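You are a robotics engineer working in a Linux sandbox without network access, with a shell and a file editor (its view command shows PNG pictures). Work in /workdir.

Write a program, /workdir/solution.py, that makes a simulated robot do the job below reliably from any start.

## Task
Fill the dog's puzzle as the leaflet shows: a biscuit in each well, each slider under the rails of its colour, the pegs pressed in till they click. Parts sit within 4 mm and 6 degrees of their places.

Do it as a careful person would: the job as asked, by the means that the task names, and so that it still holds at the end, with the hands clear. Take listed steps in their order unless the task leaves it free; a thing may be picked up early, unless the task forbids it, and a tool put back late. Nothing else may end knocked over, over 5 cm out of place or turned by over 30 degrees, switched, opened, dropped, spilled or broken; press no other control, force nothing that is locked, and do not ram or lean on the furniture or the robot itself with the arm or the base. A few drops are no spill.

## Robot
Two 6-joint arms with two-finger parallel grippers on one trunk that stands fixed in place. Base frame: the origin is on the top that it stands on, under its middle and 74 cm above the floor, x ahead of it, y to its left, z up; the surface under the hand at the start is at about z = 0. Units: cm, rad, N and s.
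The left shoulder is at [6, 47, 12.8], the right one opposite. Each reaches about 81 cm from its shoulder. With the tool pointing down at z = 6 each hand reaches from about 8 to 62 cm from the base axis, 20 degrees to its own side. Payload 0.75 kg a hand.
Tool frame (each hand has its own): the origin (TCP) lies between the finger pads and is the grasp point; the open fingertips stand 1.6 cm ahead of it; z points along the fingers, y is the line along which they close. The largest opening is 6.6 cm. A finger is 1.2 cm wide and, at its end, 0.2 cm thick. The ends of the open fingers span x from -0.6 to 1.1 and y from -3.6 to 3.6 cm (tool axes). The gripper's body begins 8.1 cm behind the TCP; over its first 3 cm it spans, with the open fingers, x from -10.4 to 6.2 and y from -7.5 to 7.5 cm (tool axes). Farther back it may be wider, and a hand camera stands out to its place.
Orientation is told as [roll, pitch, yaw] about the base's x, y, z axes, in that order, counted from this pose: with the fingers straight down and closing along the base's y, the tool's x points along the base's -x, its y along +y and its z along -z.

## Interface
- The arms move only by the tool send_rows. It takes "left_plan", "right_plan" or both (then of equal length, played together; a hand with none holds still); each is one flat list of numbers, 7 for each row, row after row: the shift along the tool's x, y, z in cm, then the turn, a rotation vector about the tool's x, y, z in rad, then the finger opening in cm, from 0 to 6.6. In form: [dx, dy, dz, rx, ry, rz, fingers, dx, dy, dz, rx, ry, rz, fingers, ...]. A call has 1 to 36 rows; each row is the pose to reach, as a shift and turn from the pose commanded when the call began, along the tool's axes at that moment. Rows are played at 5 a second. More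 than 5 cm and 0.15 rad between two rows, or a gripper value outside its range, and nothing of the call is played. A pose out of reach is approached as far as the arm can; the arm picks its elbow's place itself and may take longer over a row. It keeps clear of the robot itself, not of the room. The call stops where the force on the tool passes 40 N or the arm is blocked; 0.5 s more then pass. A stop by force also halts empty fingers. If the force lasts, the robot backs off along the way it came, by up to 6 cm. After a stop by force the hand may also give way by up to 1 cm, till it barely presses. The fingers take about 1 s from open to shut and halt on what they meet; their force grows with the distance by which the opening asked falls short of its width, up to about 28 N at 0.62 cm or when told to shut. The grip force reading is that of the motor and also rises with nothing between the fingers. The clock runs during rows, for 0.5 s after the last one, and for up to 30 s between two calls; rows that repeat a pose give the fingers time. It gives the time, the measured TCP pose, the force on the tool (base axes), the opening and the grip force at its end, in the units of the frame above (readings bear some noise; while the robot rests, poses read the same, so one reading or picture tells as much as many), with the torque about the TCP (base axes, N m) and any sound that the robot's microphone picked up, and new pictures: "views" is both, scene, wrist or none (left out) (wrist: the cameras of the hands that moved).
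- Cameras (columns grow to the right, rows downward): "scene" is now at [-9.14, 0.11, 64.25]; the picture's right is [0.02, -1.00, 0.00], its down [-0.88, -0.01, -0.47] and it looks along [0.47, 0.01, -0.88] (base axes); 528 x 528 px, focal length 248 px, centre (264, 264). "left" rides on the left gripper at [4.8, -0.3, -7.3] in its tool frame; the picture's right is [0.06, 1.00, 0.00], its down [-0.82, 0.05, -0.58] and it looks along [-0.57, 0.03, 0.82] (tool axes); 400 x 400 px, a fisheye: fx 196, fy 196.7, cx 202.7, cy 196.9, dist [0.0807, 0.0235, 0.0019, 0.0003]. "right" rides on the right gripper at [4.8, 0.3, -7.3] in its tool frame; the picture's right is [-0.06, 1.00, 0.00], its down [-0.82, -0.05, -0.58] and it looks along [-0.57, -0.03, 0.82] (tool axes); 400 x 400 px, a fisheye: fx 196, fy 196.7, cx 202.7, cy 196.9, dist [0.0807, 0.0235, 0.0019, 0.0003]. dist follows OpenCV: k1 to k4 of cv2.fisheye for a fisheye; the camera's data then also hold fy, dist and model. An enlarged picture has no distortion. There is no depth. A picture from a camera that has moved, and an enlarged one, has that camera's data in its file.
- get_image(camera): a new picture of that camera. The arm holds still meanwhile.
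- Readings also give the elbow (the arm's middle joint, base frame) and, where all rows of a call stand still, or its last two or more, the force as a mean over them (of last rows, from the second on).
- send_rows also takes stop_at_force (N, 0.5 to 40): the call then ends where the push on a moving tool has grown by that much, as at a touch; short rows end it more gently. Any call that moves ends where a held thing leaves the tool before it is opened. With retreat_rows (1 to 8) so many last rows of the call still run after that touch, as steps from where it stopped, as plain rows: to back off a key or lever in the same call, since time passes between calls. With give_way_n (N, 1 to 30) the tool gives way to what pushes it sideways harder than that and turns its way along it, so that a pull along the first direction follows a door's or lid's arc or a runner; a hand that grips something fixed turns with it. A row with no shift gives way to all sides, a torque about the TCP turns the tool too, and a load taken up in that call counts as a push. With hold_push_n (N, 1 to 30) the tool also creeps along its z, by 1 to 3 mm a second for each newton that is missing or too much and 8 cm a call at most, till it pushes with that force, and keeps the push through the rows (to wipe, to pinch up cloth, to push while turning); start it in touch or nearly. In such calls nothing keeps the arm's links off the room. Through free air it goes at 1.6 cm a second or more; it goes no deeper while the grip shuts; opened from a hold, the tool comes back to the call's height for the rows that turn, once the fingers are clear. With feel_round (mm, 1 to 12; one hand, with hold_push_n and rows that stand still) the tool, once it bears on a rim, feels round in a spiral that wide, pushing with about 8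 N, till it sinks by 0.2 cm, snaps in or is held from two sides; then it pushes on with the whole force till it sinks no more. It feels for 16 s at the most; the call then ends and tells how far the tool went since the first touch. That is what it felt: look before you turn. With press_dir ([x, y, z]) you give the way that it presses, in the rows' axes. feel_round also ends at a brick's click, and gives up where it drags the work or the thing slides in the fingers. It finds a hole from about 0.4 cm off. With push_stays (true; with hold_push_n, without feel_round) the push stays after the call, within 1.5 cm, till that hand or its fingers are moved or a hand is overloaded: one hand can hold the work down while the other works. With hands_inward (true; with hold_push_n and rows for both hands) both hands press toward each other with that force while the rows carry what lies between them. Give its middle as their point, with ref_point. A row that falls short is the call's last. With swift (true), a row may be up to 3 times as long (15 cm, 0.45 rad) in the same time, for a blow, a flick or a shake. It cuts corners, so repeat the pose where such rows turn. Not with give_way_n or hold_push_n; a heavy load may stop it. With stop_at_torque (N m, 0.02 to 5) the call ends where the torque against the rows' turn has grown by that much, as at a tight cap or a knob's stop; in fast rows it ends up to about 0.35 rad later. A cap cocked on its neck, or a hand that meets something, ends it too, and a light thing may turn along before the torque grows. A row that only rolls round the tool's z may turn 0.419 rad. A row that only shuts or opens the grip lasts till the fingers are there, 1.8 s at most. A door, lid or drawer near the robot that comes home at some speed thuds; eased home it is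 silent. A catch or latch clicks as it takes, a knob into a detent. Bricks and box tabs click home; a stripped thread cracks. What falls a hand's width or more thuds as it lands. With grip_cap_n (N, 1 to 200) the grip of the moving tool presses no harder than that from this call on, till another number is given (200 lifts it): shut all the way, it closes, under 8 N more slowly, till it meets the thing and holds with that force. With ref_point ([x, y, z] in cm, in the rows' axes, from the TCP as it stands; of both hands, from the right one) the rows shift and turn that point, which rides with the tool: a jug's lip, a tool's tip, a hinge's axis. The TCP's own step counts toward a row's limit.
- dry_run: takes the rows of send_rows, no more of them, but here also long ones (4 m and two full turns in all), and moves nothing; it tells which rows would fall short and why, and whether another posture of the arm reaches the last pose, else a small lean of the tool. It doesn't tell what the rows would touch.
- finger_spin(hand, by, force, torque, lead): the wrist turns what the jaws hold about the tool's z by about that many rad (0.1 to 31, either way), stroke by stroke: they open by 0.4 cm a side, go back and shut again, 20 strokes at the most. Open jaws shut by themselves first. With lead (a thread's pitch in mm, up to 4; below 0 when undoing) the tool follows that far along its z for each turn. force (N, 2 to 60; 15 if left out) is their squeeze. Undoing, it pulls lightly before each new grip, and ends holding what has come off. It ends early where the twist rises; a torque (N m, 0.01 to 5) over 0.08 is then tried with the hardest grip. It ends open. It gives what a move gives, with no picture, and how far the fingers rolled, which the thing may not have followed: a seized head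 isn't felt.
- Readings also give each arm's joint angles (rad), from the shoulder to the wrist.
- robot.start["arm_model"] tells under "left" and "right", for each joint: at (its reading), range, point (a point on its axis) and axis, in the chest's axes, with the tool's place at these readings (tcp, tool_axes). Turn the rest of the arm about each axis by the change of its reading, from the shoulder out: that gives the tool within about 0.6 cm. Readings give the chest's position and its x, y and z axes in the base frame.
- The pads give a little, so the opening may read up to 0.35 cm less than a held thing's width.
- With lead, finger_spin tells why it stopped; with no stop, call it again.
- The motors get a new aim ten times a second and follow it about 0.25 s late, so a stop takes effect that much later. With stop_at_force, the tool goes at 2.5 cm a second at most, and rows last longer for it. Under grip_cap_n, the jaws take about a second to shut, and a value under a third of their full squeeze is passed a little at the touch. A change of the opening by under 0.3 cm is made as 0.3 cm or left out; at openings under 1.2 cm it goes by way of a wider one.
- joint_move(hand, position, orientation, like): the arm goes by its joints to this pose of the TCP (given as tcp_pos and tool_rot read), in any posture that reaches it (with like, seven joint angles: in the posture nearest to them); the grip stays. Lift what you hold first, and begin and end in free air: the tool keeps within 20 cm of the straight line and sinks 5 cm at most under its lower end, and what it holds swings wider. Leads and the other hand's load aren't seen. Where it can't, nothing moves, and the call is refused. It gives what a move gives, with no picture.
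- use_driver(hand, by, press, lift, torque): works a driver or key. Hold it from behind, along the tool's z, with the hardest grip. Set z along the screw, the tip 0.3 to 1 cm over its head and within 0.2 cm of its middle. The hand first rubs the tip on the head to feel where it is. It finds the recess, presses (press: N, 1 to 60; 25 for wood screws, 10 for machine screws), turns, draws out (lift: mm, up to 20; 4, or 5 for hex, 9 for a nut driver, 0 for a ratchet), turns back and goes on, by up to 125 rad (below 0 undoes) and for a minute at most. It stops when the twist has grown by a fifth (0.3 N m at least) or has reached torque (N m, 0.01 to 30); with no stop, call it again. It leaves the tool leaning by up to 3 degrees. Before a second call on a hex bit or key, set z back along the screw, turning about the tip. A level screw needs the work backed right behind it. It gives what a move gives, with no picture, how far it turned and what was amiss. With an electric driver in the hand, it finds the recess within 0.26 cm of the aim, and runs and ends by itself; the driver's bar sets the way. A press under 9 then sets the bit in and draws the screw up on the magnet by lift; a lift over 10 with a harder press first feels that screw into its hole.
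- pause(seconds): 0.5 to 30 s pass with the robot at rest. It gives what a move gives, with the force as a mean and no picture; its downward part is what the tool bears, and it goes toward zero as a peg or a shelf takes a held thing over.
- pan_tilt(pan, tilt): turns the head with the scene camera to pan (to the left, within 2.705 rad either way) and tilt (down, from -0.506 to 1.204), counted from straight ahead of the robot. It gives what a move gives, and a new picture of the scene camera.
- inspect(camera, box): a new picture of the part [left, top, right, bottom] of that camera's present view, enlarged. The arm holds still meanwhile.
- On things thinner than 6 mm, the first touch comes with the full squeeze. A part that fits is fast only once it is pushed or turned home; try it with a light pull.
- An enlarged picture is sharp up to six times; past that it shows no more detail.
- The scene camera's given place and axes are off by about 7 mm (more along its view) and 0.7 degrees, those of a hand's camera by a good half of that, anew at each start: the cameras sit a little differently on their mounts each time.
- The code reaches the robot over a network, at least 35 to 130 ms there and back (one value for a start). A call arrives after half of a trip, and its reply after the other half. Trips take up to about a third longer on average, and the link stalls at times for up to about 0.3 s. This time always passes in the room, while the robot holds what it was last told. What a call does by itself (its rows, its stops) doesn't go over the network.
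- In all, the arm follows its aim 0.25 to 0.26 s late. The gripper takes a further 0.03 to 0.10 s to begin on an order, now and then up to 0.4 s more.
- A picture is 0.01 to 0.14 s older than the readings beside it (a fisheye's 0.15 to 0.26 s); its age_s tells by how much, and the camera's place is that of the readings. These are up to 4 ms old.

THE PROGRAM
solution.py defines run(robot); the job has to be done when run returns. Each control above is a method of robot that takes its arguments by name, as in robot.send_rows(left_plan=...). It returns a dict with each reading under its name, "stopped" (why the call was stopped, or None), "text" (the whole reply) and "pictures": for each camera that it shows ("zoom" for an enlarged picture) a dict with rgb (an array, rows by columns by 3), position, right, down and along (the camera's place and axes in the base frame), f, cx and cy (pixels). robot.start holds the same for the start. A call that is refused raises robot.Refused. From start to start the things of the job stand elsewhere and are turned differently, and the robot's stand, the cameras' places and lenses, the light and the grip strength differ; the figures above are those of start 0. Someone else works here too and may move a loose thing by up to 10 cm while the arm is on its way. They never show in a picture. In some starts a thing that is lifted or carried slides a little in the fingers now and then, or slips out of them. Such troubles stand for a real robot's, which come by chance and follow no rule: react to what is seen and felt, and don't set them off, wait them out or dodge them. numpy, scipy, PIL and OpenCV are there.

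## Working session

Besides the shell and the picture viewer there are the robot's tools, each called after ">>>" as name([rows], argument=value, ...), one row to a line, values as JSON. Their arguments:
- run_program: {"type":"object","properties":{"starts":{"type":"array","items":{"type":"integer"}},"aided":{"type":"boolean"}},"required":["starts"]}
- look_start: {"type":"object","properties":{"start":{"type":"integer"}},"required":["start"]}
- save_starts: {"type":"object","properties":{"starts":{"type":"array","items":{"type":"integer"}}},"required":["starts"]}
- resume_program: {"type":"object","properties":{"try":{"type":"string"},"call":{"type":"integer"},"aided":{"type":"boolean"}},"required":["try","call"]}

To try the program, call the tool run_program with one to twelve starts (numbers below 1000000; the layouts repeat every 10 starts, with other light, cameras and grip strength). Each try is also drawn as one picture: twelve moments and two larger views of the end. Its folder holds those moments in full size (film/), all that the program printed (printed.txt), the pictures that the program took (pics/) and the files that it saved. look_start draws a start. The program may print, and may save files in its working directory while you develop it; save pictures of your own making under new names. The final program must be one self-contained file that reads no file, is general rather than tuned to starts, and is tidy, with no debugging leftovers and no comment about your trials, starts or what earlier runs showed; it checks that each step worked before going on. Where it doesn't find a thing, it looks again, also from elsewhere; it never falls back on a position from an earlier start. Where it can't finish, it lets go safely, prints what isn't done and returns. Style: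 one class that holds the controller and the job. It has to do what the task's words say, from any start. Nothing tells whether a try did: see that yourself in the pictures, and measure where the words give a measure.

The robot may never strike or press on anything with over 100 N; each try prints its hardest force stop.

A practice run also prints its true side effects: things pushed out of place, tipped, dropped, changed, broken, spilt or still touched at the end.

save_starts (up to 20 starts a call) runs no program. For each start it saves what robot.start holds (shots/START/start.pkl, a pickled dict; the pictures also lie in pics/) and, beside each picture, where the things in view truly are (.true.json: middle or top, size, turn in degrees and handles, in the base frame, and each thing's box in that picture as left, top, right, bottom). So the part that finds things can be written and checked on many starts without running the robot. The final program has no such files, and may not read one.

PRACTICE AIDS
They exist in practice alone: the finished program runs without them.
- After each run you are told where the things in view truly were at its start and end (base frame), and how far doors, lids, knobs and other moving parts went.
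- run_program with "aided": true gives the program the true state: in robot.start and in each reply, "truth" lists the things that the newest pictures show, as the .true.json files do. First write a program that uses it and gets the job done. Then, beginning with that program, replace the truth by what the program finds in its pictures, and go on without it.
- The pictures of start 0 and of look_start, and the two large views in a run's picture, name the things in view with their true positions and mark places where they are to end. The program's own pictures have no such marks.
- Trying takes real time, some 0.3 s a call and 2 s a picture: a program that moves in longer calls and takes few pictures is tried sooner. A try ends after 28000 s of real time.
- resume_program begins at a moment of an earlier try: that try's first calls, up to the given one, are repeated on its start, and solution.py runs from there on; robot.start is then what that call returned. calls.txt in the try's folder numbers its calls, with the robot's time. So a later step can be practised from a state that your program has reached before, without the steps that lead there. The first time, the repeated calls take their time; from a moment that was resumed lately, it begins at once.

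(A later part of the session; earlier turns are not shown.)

View /tmp/m.jpg

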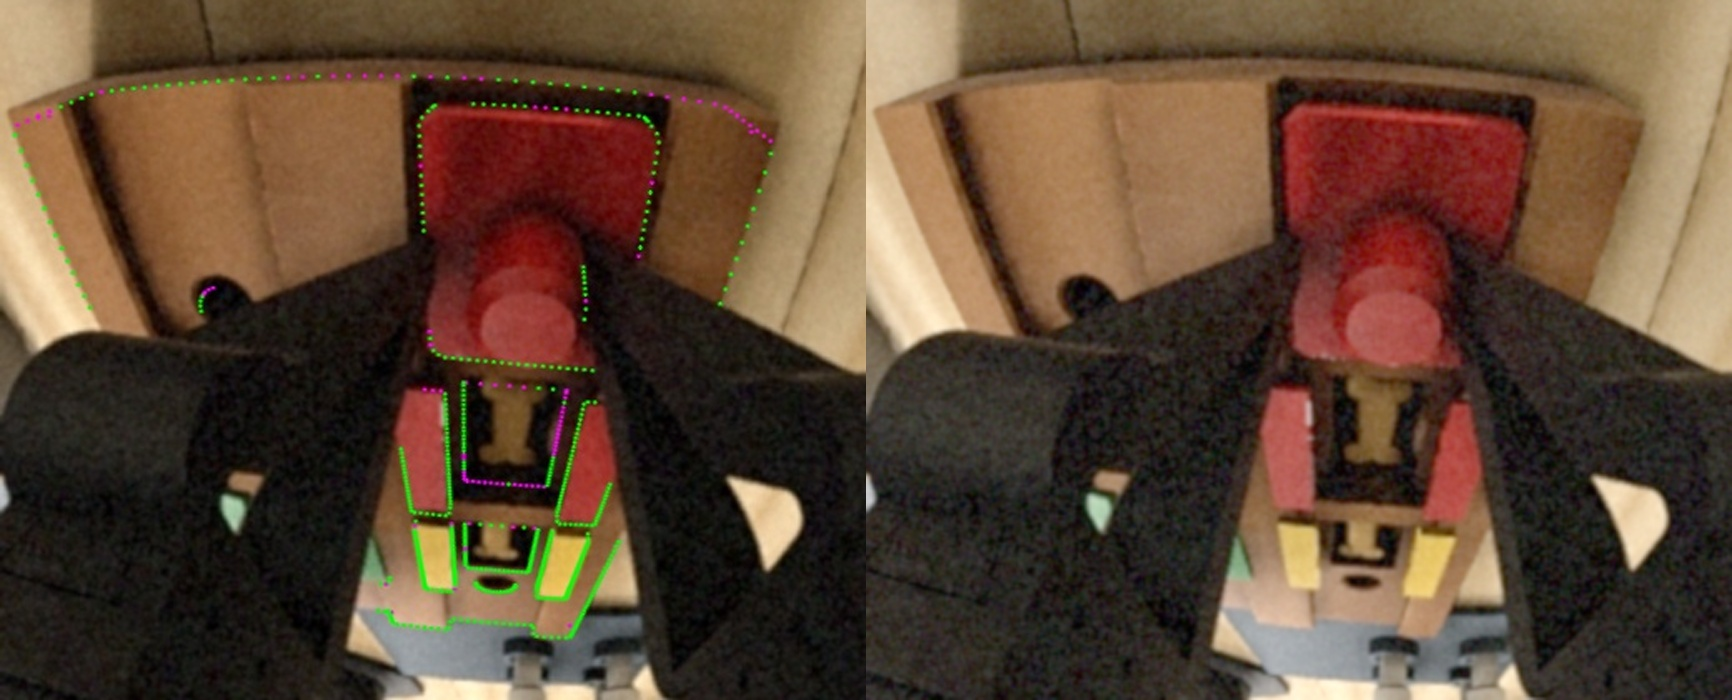

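```bash
cd /workdir; ls; ls dev; wc -l dev/p*.py; cat dev/p1_geom.py dev/p2_shapes.py
```

```text
__pycache__
dev
dev_v1
dev_v2
pics
runs
shots
solution.py
start0
D.pkl
D1.pkl
ba0.py
base0.py
build.sh
bundle.py
colours.pkl
ctx.sh
devrun.py
env0.py
kin0.py
load.py
mont.py
p1_geom.py
p2_shapes.py
p3_vision.py
p3_vision_old.py
p4_arm.py
p5_job.py
prep.py
relook.py
shapes0.py
sum.sh
views.pkl
viz.py
x1.py
x2.py
x3.py
xres.py
xwall.py
  196 dev/p1_geom.py
  101 dev/p2_shapes.py
  234 dev/p3_vision.py
  187 dev/p3_vision_old.py
   68 dev/p4_arm.py
  748 dev/p5_job.py
   46 dev/prep.py
 1580 total
"""Fill the dog's puzzle: biscuits into the wells, sliders under their rails, pegs into the holes.

Lengths are in cm, angles in rad, poses are 4 x 4 matrices.
"""
from itertools import product
from types import SimpleNamespace

import cv2
import numpy as np
from scipy.linalg import block_diag
from scipy.spatial import ConvexHull
from scipy.spatial.transform import Rotation

inv = np.linalg.inv
norm = np.linalg.norm


# ---------------------------------------------------------------- poses

def shift(x=0.0, y=0.0, z=0.0):
    pose = np.eye(4)
    pose[:3, 3] = x, y, z
    return pose


def turn(x=0.0, y=0.0, z=0.0):
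    pose = np.eye(4)
    pose[:3, :3] = cv2.Rodrigues(np.array([x, y, z], float))[0]
    return pose


def flat(x, y, z, yaw):
    return shift(x, y, z) @ turn(z=yaw)


def apply(pose, points):
    return np.asarray(points, float) @ pose[:3, :3].T + pose[:3, 3]


def unit(vectors):
    return vectors / np.maximum(norm(vectors, axis=-1, keepdims=True), 1e-9)


def yaw_of(pose):
    return np.arctan2(pose[1, 0] - pose[0, 1], pose[0, 0] + pose[1, 1])


def azimuth(vector):
    return np.arctan2(vector[1], vector[0])


def wrap(angle, period=2 * np.pi):
    return (angle + period / 2) % period - period / 2


def gap(pose, other):
    """The shift and the rotation vector, in world axes, that lead from other to pose."""
    spin = Rotation.from_matrix(pose[:3, :3] @ other[:3, :3].T).as_rotvec()
    return np.r_[pose[:3, 3] - other[:3, 3], spin]


def nudged(pose, step):
    """The pose shifted by step[:3] and turned about its origin by step[3:], in world axes."""
    moved = turn(*step[3:]) @ pose
    moved[:3, 3] = pose[:3, 3] + step[:3]
    return moved


# ---------------------------------------------------------------- cameras

def camera_pose(picture):
    axes = np.array([picture["right"], picture["down"], picture["along"]], float).T
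    pose = shift(*picture["position"])
    pose[:3, :3] = Rotation.from_matrix(axes).as_matrix()
    return pose


def fisheye_radius(angle, dist):
    return angle * np.polyval([*dist[::-1], 1.0], angle ** 2)


def project(picture, points):
    """Array coordinates (column, row) of points given in the camera's axes."""
    f = np.array([picture["f"], picture.get("fy", picture["f"])])
    centre = np.array([picture["cx"], picture["cy"]]) - 0.5
    if "dist" not in picture:
        return points[..., :2] / np.maximum(points[..., 2:], 1e-3) * f + centre
    off_axis = np.maximum(norm(points[..., :2], axis=-1, keepdims=True), 1e-9)
    angle = np.arctan2(off_axis, points[..., 2:])
    return points[..., :2] / off_axis * fisheye_radius(angle, picture["dist"]) * f + centre


def rays_of(picture, pixels):
    """Unit directions in the camera's axes of array coordinates (column, row)."""
    f = np.array([picture["f"], picture.get("fy", picture["f"])])
    plane = (np.asarray(pixels, float) + 0.5 - [picture["cx"], picture["cy"]]) / f
    radius = norm(plane, axis=-1, keepdims=True)
    if "dist" in picture:
        table = np.linspace(0, 1.6, 400)
        angle = np.interp(radius, fisheye_radius(table, picture["dist"]), table)
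    else:
        angle = np.arctan(radius)
    return np.concatenate([unit(plane) * np.sin(angle), np.cos(angle)], axis=-1)


def sample(image, pixels):
    """Bilinear samples of a float32 image at an (n, m, 2) array of coordinates."""
    return cv2.remap(image, pixels.astype(np.float32), None, cv2.INTER_LINEAR,
                     borderMode=cv2.BORDER_REPLICATE)


def in_frame(picture, pixels, margin=3):
    rows, columns = picture["rgb"].shape[:2]
    inside = (pixels >= margin).all(-1) & (pixels < [columns - margin, rows - margin]).all(-1)
    if "dist" in picture:
        inside &= norm(pixels - [picture["cx"], picture["cy"]], axis=-1) < 1.15 * picture["f"]
    return inside


# ---------------------------------------------------------------- solids

def solid(corners, paint, spacing=0.2):
    """A convex solid: its bounding planes, and points along its edges with the two faces there."""
    corners = np.asarray(corners, float)
    hull = ConvexHull(corners)
    normals = hull.equations[:, :3]
    marks = []
    for face, (triangle, neighbours) in enumerate(zip(hull.simplices, hull.neighbors)):
        for k, other in enumerate(neighbours):
            if other > face and normals[face] @ normals[other] < 1 - 1e-6:
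                a, b = corners[np.delete(triangle, k)]
                count = max(1, round(norm(b - a) / spacing))
                marks += [np.r_[a + (b - a) * (i + 0.5) / count, (b - a) / count, normals[face], normals[other]]
                          for i in range(count)]
    middle = (corners.min(0) + corners.max(0)) / 2
    return SimpleNamespace(paint=paint, planes=np.unique(hull.equations.round(6) + 0.0, axis=0), corners=corners,
                           marks=np.array(marks), middle=middle, radius=norm(corners - middle, axis=1).max())


def block(xs, ys, zs, paint, spacing=0.2):
    return solid([(x, y, z) for x in xs for y in ys for z in zs], paint, spacing)


def lathe(profile, paint, x=0.0, y=0.0, sides=32):
    """A convex solid of revolution about an upright axis; the profile lists (radius, height)."""
    angles = np.arange(sides) * 2 * np.pi / sides
    return solid([(x + r * np.cos(a), y + r * np.sin(a), z) for r, z in profile for a in angles], paint)


def middle_of(shape):
    corners = np.concatenate([body.corners for body in shape])
    return (corners.min(0) + corners.max(0)) / 2


def foot_of(shape, pose):
    """The height of a shape's lowest point in this pose."""
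    return min(apply(pose, body.corners)[:, 2].min() for body in shape)


def room_between(one, other):
    """About how far two things are apart; below zero if they overlap."""
    least = np.inf
    for a, b in ((one, other), (other, one)):
        points = apply(inv(b.pose) @ a.pose, np.concatenate([body.marks[:, :3] for body in a.shape]))
        least = min(least, *((points @ body.planes[:, :3].T + body.planes[:, 3]).max(1).min() for body in b.shape))
    return least


def entry_depths(body, eye, directions):
    """How far each ray from the eye runs till it enters a solid (infinite if it misses)."""
    depths = np.full(len(directions), np.inf)
    to_middle = body.middle - eye
    near = np.flatnonzero((directions @ to_middle) ** 2 > to_middle @ to_middle - body.radius ** 2)
    if len(near):
        slope = directions[near] @ body.planes[:, :3].T
        slope[np.abs(slope) < 1e-9] = 1e-9
        cross = -(body.planes[:, :3] @ eye + body.planes[:, 3]) / slope
        enter = np.where(slope < 0, cross, -np.inf).max(1)
        leave = np.where(slope > 0, cross, np.inf).min(1)
        depths[near] = np.where((enter < leave) & (enter > 0), enter, np.inf)
    return depths


def cast(things, eye, directions):
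    """For rays from the eye: depth of the first hit, index of the thing and of the paint (-1 if none)."""
    depth = np.full(len(directions), np.inf)
    owner = np.full(len(directions), -1)
    paint = np.full(len(directions), -1)
    for index, thing in enumerate(things):
        local_eye = apply(inv(thing.pose), eye)
        local = directions @ thing.pose[:3, :3]
        for body in thing.shape:
            hit = entry_depths(body, local_eye, local)
            closer = hit < depth
            depth[closer], owner[closer], paint[closer] = hit[closer], index, body.paint
    return depth, owner, paint


# ---------------------------------------------------------------- the things of the job

RED, YELLOW, BLUE, GREEN, WOOD, TRAY, BAKE, WHITE, BLACK, TABLE = range(10)
COLOURS = {RED: "red", YELLOW: "yellow", BLUE: "blue", GREEN: "green"}
TABLE_COLOUR = (148, 117, 75)
PAINTS = {  # the spread of each paint's tint, and its colours from deep shade to full light
    RED: (0.20, [(46, 3, 2), (79, 6, 4), (117, 13, 8), (157, 25, 18), (190, 55, 45)]),
    YELLOW: (0.16, [(56, 35, 2), (106, 71, 6), (149, 106, 13), (181, 137, 25), (235, 190, 55)]),
    BLUE: (0.22, [(2, 7, 29), (6, 18, 52), (13, 35, 85), (27, 56, 118), (60, 95, 175)]),
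    GREEN: (0.22, [(5, 26, 4), (12, 47, 10), (22, 74, 20), (40, 105, 38), (75, 145, 70)]),
    WOOD: (0.10, [(22, 8, 3), (55, 25, 8), (94, 51, 20), (118, 69, 32), (165, 110, 70)]),
    TRAY: (0.08, [(18, 20, 19), (33, 37, 37), (49, 54, 56), (75, 82, 86)]),
    BAKE: (0.07, [(55, 34, 9), (77, 49, 16), (135, 95, 45), (184, 139, 72), (245, 198, 115)]),
    WHITE: (0.08, [(70, 63, 52), (146, 133, 112), (204, 193, 174), (255, 250, 240)]),
    BLACK: (0.10, [(0, 0, 0), (7, 5, 4), (11, 9, 7), (25, 22, 18)]),
    TABLE: (0.07, [(70, 50, 26), (99, 73, 40), (145, 112, 68), (177, 144, 96), (220, 182, 130)]),
}

# The puzzle's frame has y along its two channels. Each half of a channel is a bay with a well, rails and a hole.
BAYS = [(1, 1), (-1, 1), (1, -1), (-1, -1)]
HALF_BOARD = np.array([8.5, 13.5])
CHANNEL_X, WELL_Y, HOLE_Y, ENTRY_Y = 4.0, 3.6, 7.72, 10.0
TRAY_TOP, WELL_FLOOR, HOLE_FLOOR, CHANNEL_FLOOR, RIDGE_TOP, RAIL_TOP = 0.9, 0.7, 0.7, 2.4, 3.06, 3.5


def board_shape(paints):
    """The puzzle with rails of these paints, bay by bay; wells and holes are drawn as dark patches."""
    (half_x, half_y), patch = HALF_BOARD, (CHANNEL_FLOOR, CHANNEL_FLOOR + 0.01)
    base, ridge = (0, CHANNEL_FLOOR), (CHANNEL_FLOOR - 0.01, RIDGE_TOP)
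    shape = [block((-7, 7), (-0.6, 0.6), ridge, WOOD, 0.4)]
    shape += [block((-half_x, half_x), ys, base, WOOD, 0.4) for ys in ((-half_y, -6), (-1.2, 1.2), (6, half_y))]
    shape += [block(xs, (-6, 6), base, WOOD, 0.4) for xs in ((-half_x, -5.44), (-2.56, 2.56), (5.44, half_x))]
    shape += [block(xs, (-half_y, half_y), ridge, WOOD, 0.4) for xs in ((-half_x, -6.4), (-1.6, 1.6), (6.4, half_x))]
    for (side, end), paint in zip(BAYS, paints):
        x = side * CHANNEL_X
        shape += [block((x + k * 1.85, x + k * 3.15), (end * 0.6, end * 6.3), (3.08, RAIL_TOP), paint) for k in (1, -1)]
        shape.append(block((x - 1.44, x + 1.44), (end * 1.2, end * 6.0), patch, BLACK))
        shape.append(lathe([(0.96, z) for z in patch], BLACK, x, end * HOLE_Y))
    return shape


def slider_shape(paint):
    plate = [(i * x, j * y, z) for x, y in ((2.98, 2.04), (2.73, 2.29)) for i in (1, -1) for j in (1, -1) for z in (0, 0.58)]
    return [solid(plate, paint), lathe([(1.1, 0.58), (1.1, 2.68), (0.78, 3.0)], paint)]


def biscuit_shape():
    waist = [(x, j * y, z) for x in (-1.55, 1.55) for j in (1, -1)
             for y, z in ((0.43, 0.05), (0.58, 0.15), (0.58, 1.09), (0.43, 1.24))]
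    return [solid(waist, BAKE)] + [lathe([(0.54, 0), (0.54, 1.2), (0.46, 1.28)], BAKE, x, y, 20)
                                   for x in (-1.555, 1.555) for y in (-0.475, 0.475)]


def peg_shape():
    return [lathe([(0.75, 0), (0.9, 0.15), (0.9, 3.46)], WHITE),
            lathe([(1.22, 3.46), (1.35, 3.62), (1.35, 4.8), (0.93, 5.22)], WHITE)]


def jaw_shapes(opening, sections, paint, spacing):
    """A solid on each jaw, through cross sections (z, least x, greatest x, inner y, outer y) in the tool frame."""
    return [solid([(x, side * (opening / 2 + y), z) for z, *bounds in sections for x in bounds[:2] for y in bounds[2:]],
                  paint, spacing) for side in (1, -1)]


def finger_shape(opening):
    return jaw_shapes(opening, [(1.6, -0.16, 0.85, -0.015, 0.145), (-3.8, -2.1, 1.92, 0.535, 2.565)], BLACK, 0.2)


def palm_shape(opening):
    sections = [(-3.6, -2.5, 2.2, 0.45, 2.6), (-4.6, -3, 3, 0.5, 2.9), (-5.8, -3, 3.1, 0.5, 3), (-8.1, -2.2, 2.2, 0.6, 3)]
    return jaw_shapes(opening, sections, BLACK, 5) + [block((-3, 2.6), (-7.5, 7.5), (-11, -7.7), BLACK, 5)]


def thing(shape, pose, **facts):
    return SimpleNamespace(shape=shape, pose=pose, **facts)


def centre_of(part):
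    return apply(part.pose, middle_of(part.shape))


def is_toppled(part):
    return part.pose[2, 2] < 0.7


def yaws(attitude, span, count):
    return [turn(z=span * k / count) @ attitude for k in range(count)]


SHAPES = {BAKE: biscuit_shape(), WHITE: peg_shape(), **{paint: slider_shape(paint) for paint in COLOURS}}
SOCKET = [lathe([(1.8, 0), (1.8, 1.2)], TRAY)]
HAND_BODY = block((-10.4, 6.2), (-7.5, 7.5), (-11.1, -8.1), BLACK, 1)
KINDS = {BAKE: "biscuit", **dict.fromkeys(COLOURS, "slider"), WHITE: "peg"}
PLACES = {"biscuit": (WELL_Y, WELL_FLOOR), "slider": (WELL_Y, CHANNEL_FLOOR), "peg": (HOLE_Y, HOLE_FLOOR)}
ATTITUDES = {  # the ways in which a part can rest, upright first
    "biscuit": [yaws(np.eye(4), np.pi, 18), yaws(turn(x=np.pi / 2), np.pi, 18)],
    "slider": [yaws(np.eye(4), np.pi, 18), yaws(turn(x=2.09), 2 * np.pi, 24), yaws(turn(y=2.3), 2 * np.pi, 24)],
    "peg": [[np.eye(4)], yaws(turn(y=1.44), 2 * np.pi, 24)],
}
```

```bash
cd /workdir; cat dev/p3_vision.py
```

```text
# ---------------------------------------------------------------- colours

def paint_table(gloss):
    """For each of 64^3 colours, how well it fits each paint in some light or shade, with this much white added."""
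    levels = np.sqrt(np.maximum((np.arange(64, dtype=np.float32) * 4 + 2) ** 2 - gloss ** 2, 0))
    logs = np.log(np.stack(np.meshgrid(levels, levels, levels, indexing="ij"), -1) + 10)
    light = logs.mean(-1)
    tint = logs - light[..., None]
    table = np.zeros((64, 64, 64, len(PAINTS)), np.float32)
    for paint, (spread, shades) in PAINTS.items():
        known = np.log(np.array(shades) + 10.0)
        known_light = known.mean(1)
        due = np.stack([np.interp(light, known_light, channel - known_light) for channel in known.T], -1)
        beyond = light - np.clip(light, known_light[0], known_light[-1])
        distance = ((tint - due) ** 2).sum(-1) / spread ** 2 + beyond ** 2 / 0.02
        table[..., paint] = 1 / (1 + distance / 4) ** 3
    return table


MATT = paint_table(0)
GLOSSY = np.max([paint_table(gloss) for gloss in np.linspace(0, 14, 20) ** 2], axis=0)


def develop(picture, gains):
    """Adds to a picture its balanced colours and, for each paint, maps of where it is and where gloss may hide it."""
    colours = cv2.GaussianBlur(picture["rgb"].astype(np.float32), (0, 0), 0.6) * np.float32(gains)
    index = tuple(np.minimum(colours / 4, 63).astype(int).transpose(2, 0, 1))
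    maps, glossy = (np.ascontiguousarray(table[index].transpose(2, 0, 1)) for table in (MATT, GLOSSY))
    maps /= maps.sum(0) + 0.02
    maps[BLACK] = -0.9 * np.log(colours.mean(-1) + 10)
    return dict(picture, colours=colours, maps=maps, glossy=0.7 * glossy / (glossy + 0.1))


def table_gains(picture):
    """Colour gains that give the table, the commonest warm surface in view, its usual colour."""
    pixels = picture["rgb"][::3, ::3].reshape(-1, 3).astype(float) + 4
    red, blue = np.log(pixels[:, 0] / pixels[:, 1]), np.log(pixels[:, 2] / pixels[:, 1])
    warm = (np.abs(red - 0.24) < 0.18) & (np.abs(blue + 0.48) < 0.22) & (pixels[:, 1] > 50)
    if warm.sum() < 200:
        return np.ones(3)
    return np.array(TABLE_COLOUR) / (np.median(pixels[warm], axis=0) - 4)


def pixel_grid(picture, stride):
    rows, columns = picture["rgb"].shape[:2]
    pixels = np.stack(np.meshgrid(np.arange(0, columns, stride), np.arange(0, rows, stride)), -1).reshape(-1, 2)
    return pixels[in_frame(picture, pixels)]


def render(picture, camera, things, stride):
    """A grid of pixels with their rays (world axes) and the depth, thing and paint that each should show."""
    pixels = pixel_grid(picture, stride)
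    rays = rays_of(picture, pixels) @ camera[:3, :3].T
    return (pixels, rays, *cast(things, camera[:3, 3], rays))


# ---------------------------------------------------------------- fitting shapes to pictures

def outline(picture, camera, movers, others):
    """The visible points on the silhouettes of the movers, with what the fit needs to know of each."""
    eye = camera[:3, 3]
    found = []
    for index, thing in enumerate(movers):
        local_eye = apply(inv(thing.pose), eye)
        for body in thing.shape:
            point, step, first, second = np.split(body.marks, 4, axis=1)
            view = local_eye - point
            rim = (view * first).sum(1) * (view * second).sum(1) < 0
            outward = unit(np.cross(step, view))
            outward *= np.sign((outward * (first + second)).sum(1, keepdims=True))
            labels = np.tile([index, body.paint], (len(point), 1))
            found.append(np.c_[labels, point, apply(thing.pose, point), step @ thing.pose[:3, :3].T,
                               outward @ thing.pose[:3, :3].T][rim])
    found = np.concatenate(found)
    to_camera = inv(camera)
    found = found[in_frame(picture, project(picture, apply(to_camera, found[:, 5:8])), 5)]
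    owner, paint = found[:, 0].astype(int), found[:, 1].astype(int)
    local, world, step, outward = np.split(found[:, 2:], 4, axis=1)
    distance = norm(world - eye, axis=1)
    margin = (2.0 * distance / picture["f"])[:, None] * outward
    depth, _, behind = cast(movers + others, eye, unit(np.r_[world + margin, world - margin] - eye))
    count = len(world)
    clear = (depth[:count] > distance - 0.1) & (behind[:count] != paint) & (behind[count:] == paint)
    pixel = project(picture, apply(to_camera, world))
    along = project(picture, apply(to_camera, world + step)) - pixel
    normal = unit(along[:, ::-1] * [1, -1])
    normal *= np.sign((normal * (project(picture, apply(to_camera, world + margin)) - pixel)).sum(1, keepdims=True))
    weight = np.clip(norm(along, axis=1) / 5, 0.05, 1.0)
    return SimpleNamespace(owner=owner[clear], paint=paint[clear], local=local[clear], pixel=pixel[clear],
                           normal=normal[clear], weight=weight[clear])


def find_edges(picture, rim, reach):
    """Along each outline point's normal: where its paint ends, and how plain that edge is (0 to 1)."""
    offsets = np.arange(-reach - 3, reach + 3.1, 0.5)
    spots = rim.pixel[:, None] + offsets[:, None] * rim.normal[:, None]
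    colours = sample(picture["colours"], spots)
    like = np.zeros((2, *spots.shape[:2]), np.float32)
    for paint in np.unique(rim.paint):
        like[:, rim.paint == paint] = [sample(picture[key][paint], spots[rim.paint == paint]) for key in ("maps", "glossy")]
    count = len(offsets) - 12
    inside = sum(like[..., k:k + count] for k in (0, 1, 2, 3)) / 4
    outside = sum(like[..., k:k + count] for k in (9, 10, 11, 12)) / 4
    slope = norm(colours[:, 7:7 + count] - colours[:, 5:5 + count], axis=2)
    plain = np.clip((inside - outside).max(0), 0, 1) * np.minimum(slope / 8, 1)
    middle = offsets[6:6 + count]
    peak = np.zeros_like(slope, bool)
    peak[:, 1:-1] = (slope[:, 1:-1] >= slope[:, :-2]) & (slope[:, 1:-1] > slope[:, 2:])
    score = peak * plain * np.sqrt(slope) / (1 + (middle / reach) ** 2)
    best = np.clip(score.argmax(1), 1, count - 2)
    row = np.arange(len(best))
    before, top, after = (slope[row, best + k] for k in (-1, 0, 1))
    fine = np.clip(0.25 * (after - before) / np.maximum(2 * top - before - after, 1e-3), -0.5, 0.5)
    return rim.pixel + (middle[best] + fine)[:, None] * rim.normal, (plain * peak)[row, best]


def riding(camera, riders):
    return [thing(rider.shape, camera @ rider.pose) for rider in riders]


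def fit(picture, camera, camera_slack, things, slacks, riders=(), reaches=(8, 4, 2.5)):
    """Moves the camera and the things till their outlines lie on the edges in the picture.

    A slack gives, as a spread for each of three shifts and three turns in world axes, how far a pose may be
    from its first guess; or such changes as the columns of a matrix. Riders, posed in the camera's axes, only hide what is behind them.
    Returns the poses, how much of each outline should show, and the share of that which was found.
    """
    guesses = [camera] + [item.pose for item in things]
    freedom = block_diag(*(np.diag(slack) if np.ndim(slack) == 1 else slack for slack in (camera_slack, *slacks)))
    freedom = freedom[:, freedom.any(0)]
    used = np.zeros(freedom.shape[1])
    poses = list(guesses)
    expected = matched = np.zeros(len(things))
    for reach in reaches:
        movers = [thing(item.shape, pose) for item, pose in zip(things, poses[1:])]
        rim = outline(picture, poses[0], movers, riding(poses[0], riders))
        if not len(rim.pixel):
            break
        edges, plain = find_edges(picture, rim, reach)
        trust = np.clip((plain - 0.1) / 0.3, 0, 1) * rim.weight
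        for tolerance in np.geomspace(reach, max(0.6, reach / 5), 4):
            own = np.array(poses[1:])[rim.owner]
            world = np.einsum("nij,nj->ni", own[:, :3, :3], rim.local) + own[:, :3, 3]
            probes = world[:, None] + np.r_[np.zeros((1, 3)), 0.01 * np.eye(3)]
            across = ((project(picture, apply(inv(poses[0]), probes)) - edges[:, None]) * rim.normal[:, None]).sum(2)
            miss, slope = across[:, 0], (across[:, 1:] - across[:, :1]) / 0.01
            rows = np.zeros((len(world), len(poses), 6))
            rows[:, 0] = -np.c_[slope, np.cross(world - poses[0][:3, 3], slope)]
            rows[np.arange(len(world)), rim.owner + 1] = np.c_[slope, np.cross(world - own[:, :3, 3], slope)]
            rows = rows.reshape(len(world), -1) @ freedom
            weights = trust / (1 + (miss / tolerance) ** 2) ** 2
            used -= np.linalg.solve(rows.T @ (rows * weights[:, None]) + np.eye(len(used)), rows.T @ (weights * miss) + used)
            poses = [nudged(guess, step) for guess, step in zip(guesses, (freedom @ used).reshape(-1, 6))]
        expected = np.bincount(rim.owner, rim.weight, len(things))
        matched = np.bincount(rim.owner, trust * (np.abs(miss) < 1.5), len(things))
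    return SimpleNamespace(camera=poses[0], poses=poses[1:], expected=expected, share=matched / (expected + 1))


def aim(picture, camera, things, riders, span):
    """Turns the camera, by up to span about each axis, till the things' paints fall on their colours."""
    _, rays, _, owner, paint = render(picture, camera, things + riding(camera, riders), 7)
    useful = (owner >= 0) & (owner < len(things)) & (paint != BLACK)
    rays, paint = rays[useful] @ camera[:3, :3], paint[useful]
    if len(paint) < 20:
        return camera
    weights = 1 / np.sqrt(np.bincount(paint)[paint] + 20.0)
    soft = np.array([cv2.blur(layer, (5, 5)) for layer in picture["maps"]])
    size = np.array(soft.shape[:0:-1]) - 1

    def score(angles):
        column, row = np.clip(project(picture, rays @ turn(*angles)[:3, :3]), 0, size).round().astype(int).T
        return soft[paint, row, column] @ weights

    best = np.zeros(3)
    for stride, count, rolls in ((0.025, int(span / 0.025), (0,)), (0.012, 1, (-3, -1.5, 0, 1.5, 3)), (0.006, 1, (-2, 0, 2))):
        grid = range(-count, count + 1)
        best = max((best + stride * np.array([a, b, c]) for a in grid for b in grid for c in rolls), key=score)
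    return camera @ turn(*best)


# ---------------------------------------------------------------- searching the scene picture

def ground_point(picture, camera, pixel, height):
    ray = camera[:3, :3] @ rays_of(picture, pixel)
    return camera[:3, 3] + ray * (height - camera[2, 3]) / ray[2]


def patches(like, least):
    """The convex outlines of a map's regions of at least so many pixels."""
    mask = cv2.morphologyEx(np.uint8(cv2.blur(like, (5, 5)) > 0.5), cv2.MORPH_OPEN, np.ones((5, 5)))
    regions = cv2.findContours(mask, cv2.RETR_EXTERNAL, cv2.CHAIN_APPROX_SIMPLE)[0]
    return [cv2.convexHull(region) for region in regions if cv2.contourArea(region) > least]


def silhouette(picture, camera, item, corner, side):
    """A square mask, from this corner of the picture on, of the pixels that the thing covers."""
    mask = np.zeros((side, side), np.uint8)
    for body in item.shape:
        pixels = project(picture, apply(inv(camera) @ item.pose, body.corners)) - corner
        cv2.fillConvexPoly(mask, cv2.convexHull(np.int32(pixels * 16)), 1, shift=4)
    return mask


def peaks(like, width, least):
    """The pixels at which a map, blurred over this width, peaks above the least value; the highest first."""
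    soft = cv2.blur(cv2.blur(like, (width, width)), (width, width))
    rows, columns = np.nonzero((soft > least) & (soft >= cv2.dilate(soft, np.ones((width, width)))))
    return np.c_[columns, rows][np.argsort(-soft[rows, columns])]


def best_match(picture, camera, like, pixel, shape, attitudes, level):
    """The pose, in one of the attitudes on a top at this level, in which a shape stands out best near a pixel.

    Returns how well it stands out in the map (0 to 1, less for a toppled shape), and that pose.
    """
    middle = middle_of(shape)
    scale = picture["f"] / (ground_point(picture, camera, pixel, level) - camera[:3, 3]).dot(camera[:3, 2])
    radius = 1.3 * scale * max(norm(body.corners - middle, axis=1).max() for body in shape)
    half, play = int(radius) + 6, int(radius / 3)
    window = cv2.getRectSubPix(like, (2 * (half + play) + 1,) * 2, tuple(map(float, pixel)))
    best = (-1.0, None)
    for attitude in attitudes:
        centre = apply(attitude, middle)
        height = level + centre[2] - foot_of(shape, attitude)
        pose = shift(*(ground_point(picture, camera, pixel, height) - centre)) @ attitude
        mask = silhouette(picture, camera, thing(shape, pose), pixel - half, 2 * half + 1)
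        ring = cv2.dilate(mask, np.ones((9, 9))) - mask
        response = cv2.matchTemplate(window, np.float32(mask / mask.sum() - ring / ring.sum()), cv2.TM_CCORR)
        _, score, _, offset = cv2.minMaxLoc(response * (1 if attitude[2, 2] > 0.7 else 0.85))
        if score > best[0]:
            best = score, shift(*(ground_point(picture, camera, pixel + offset - play, height) - centre)) @ attitude
    return best
```

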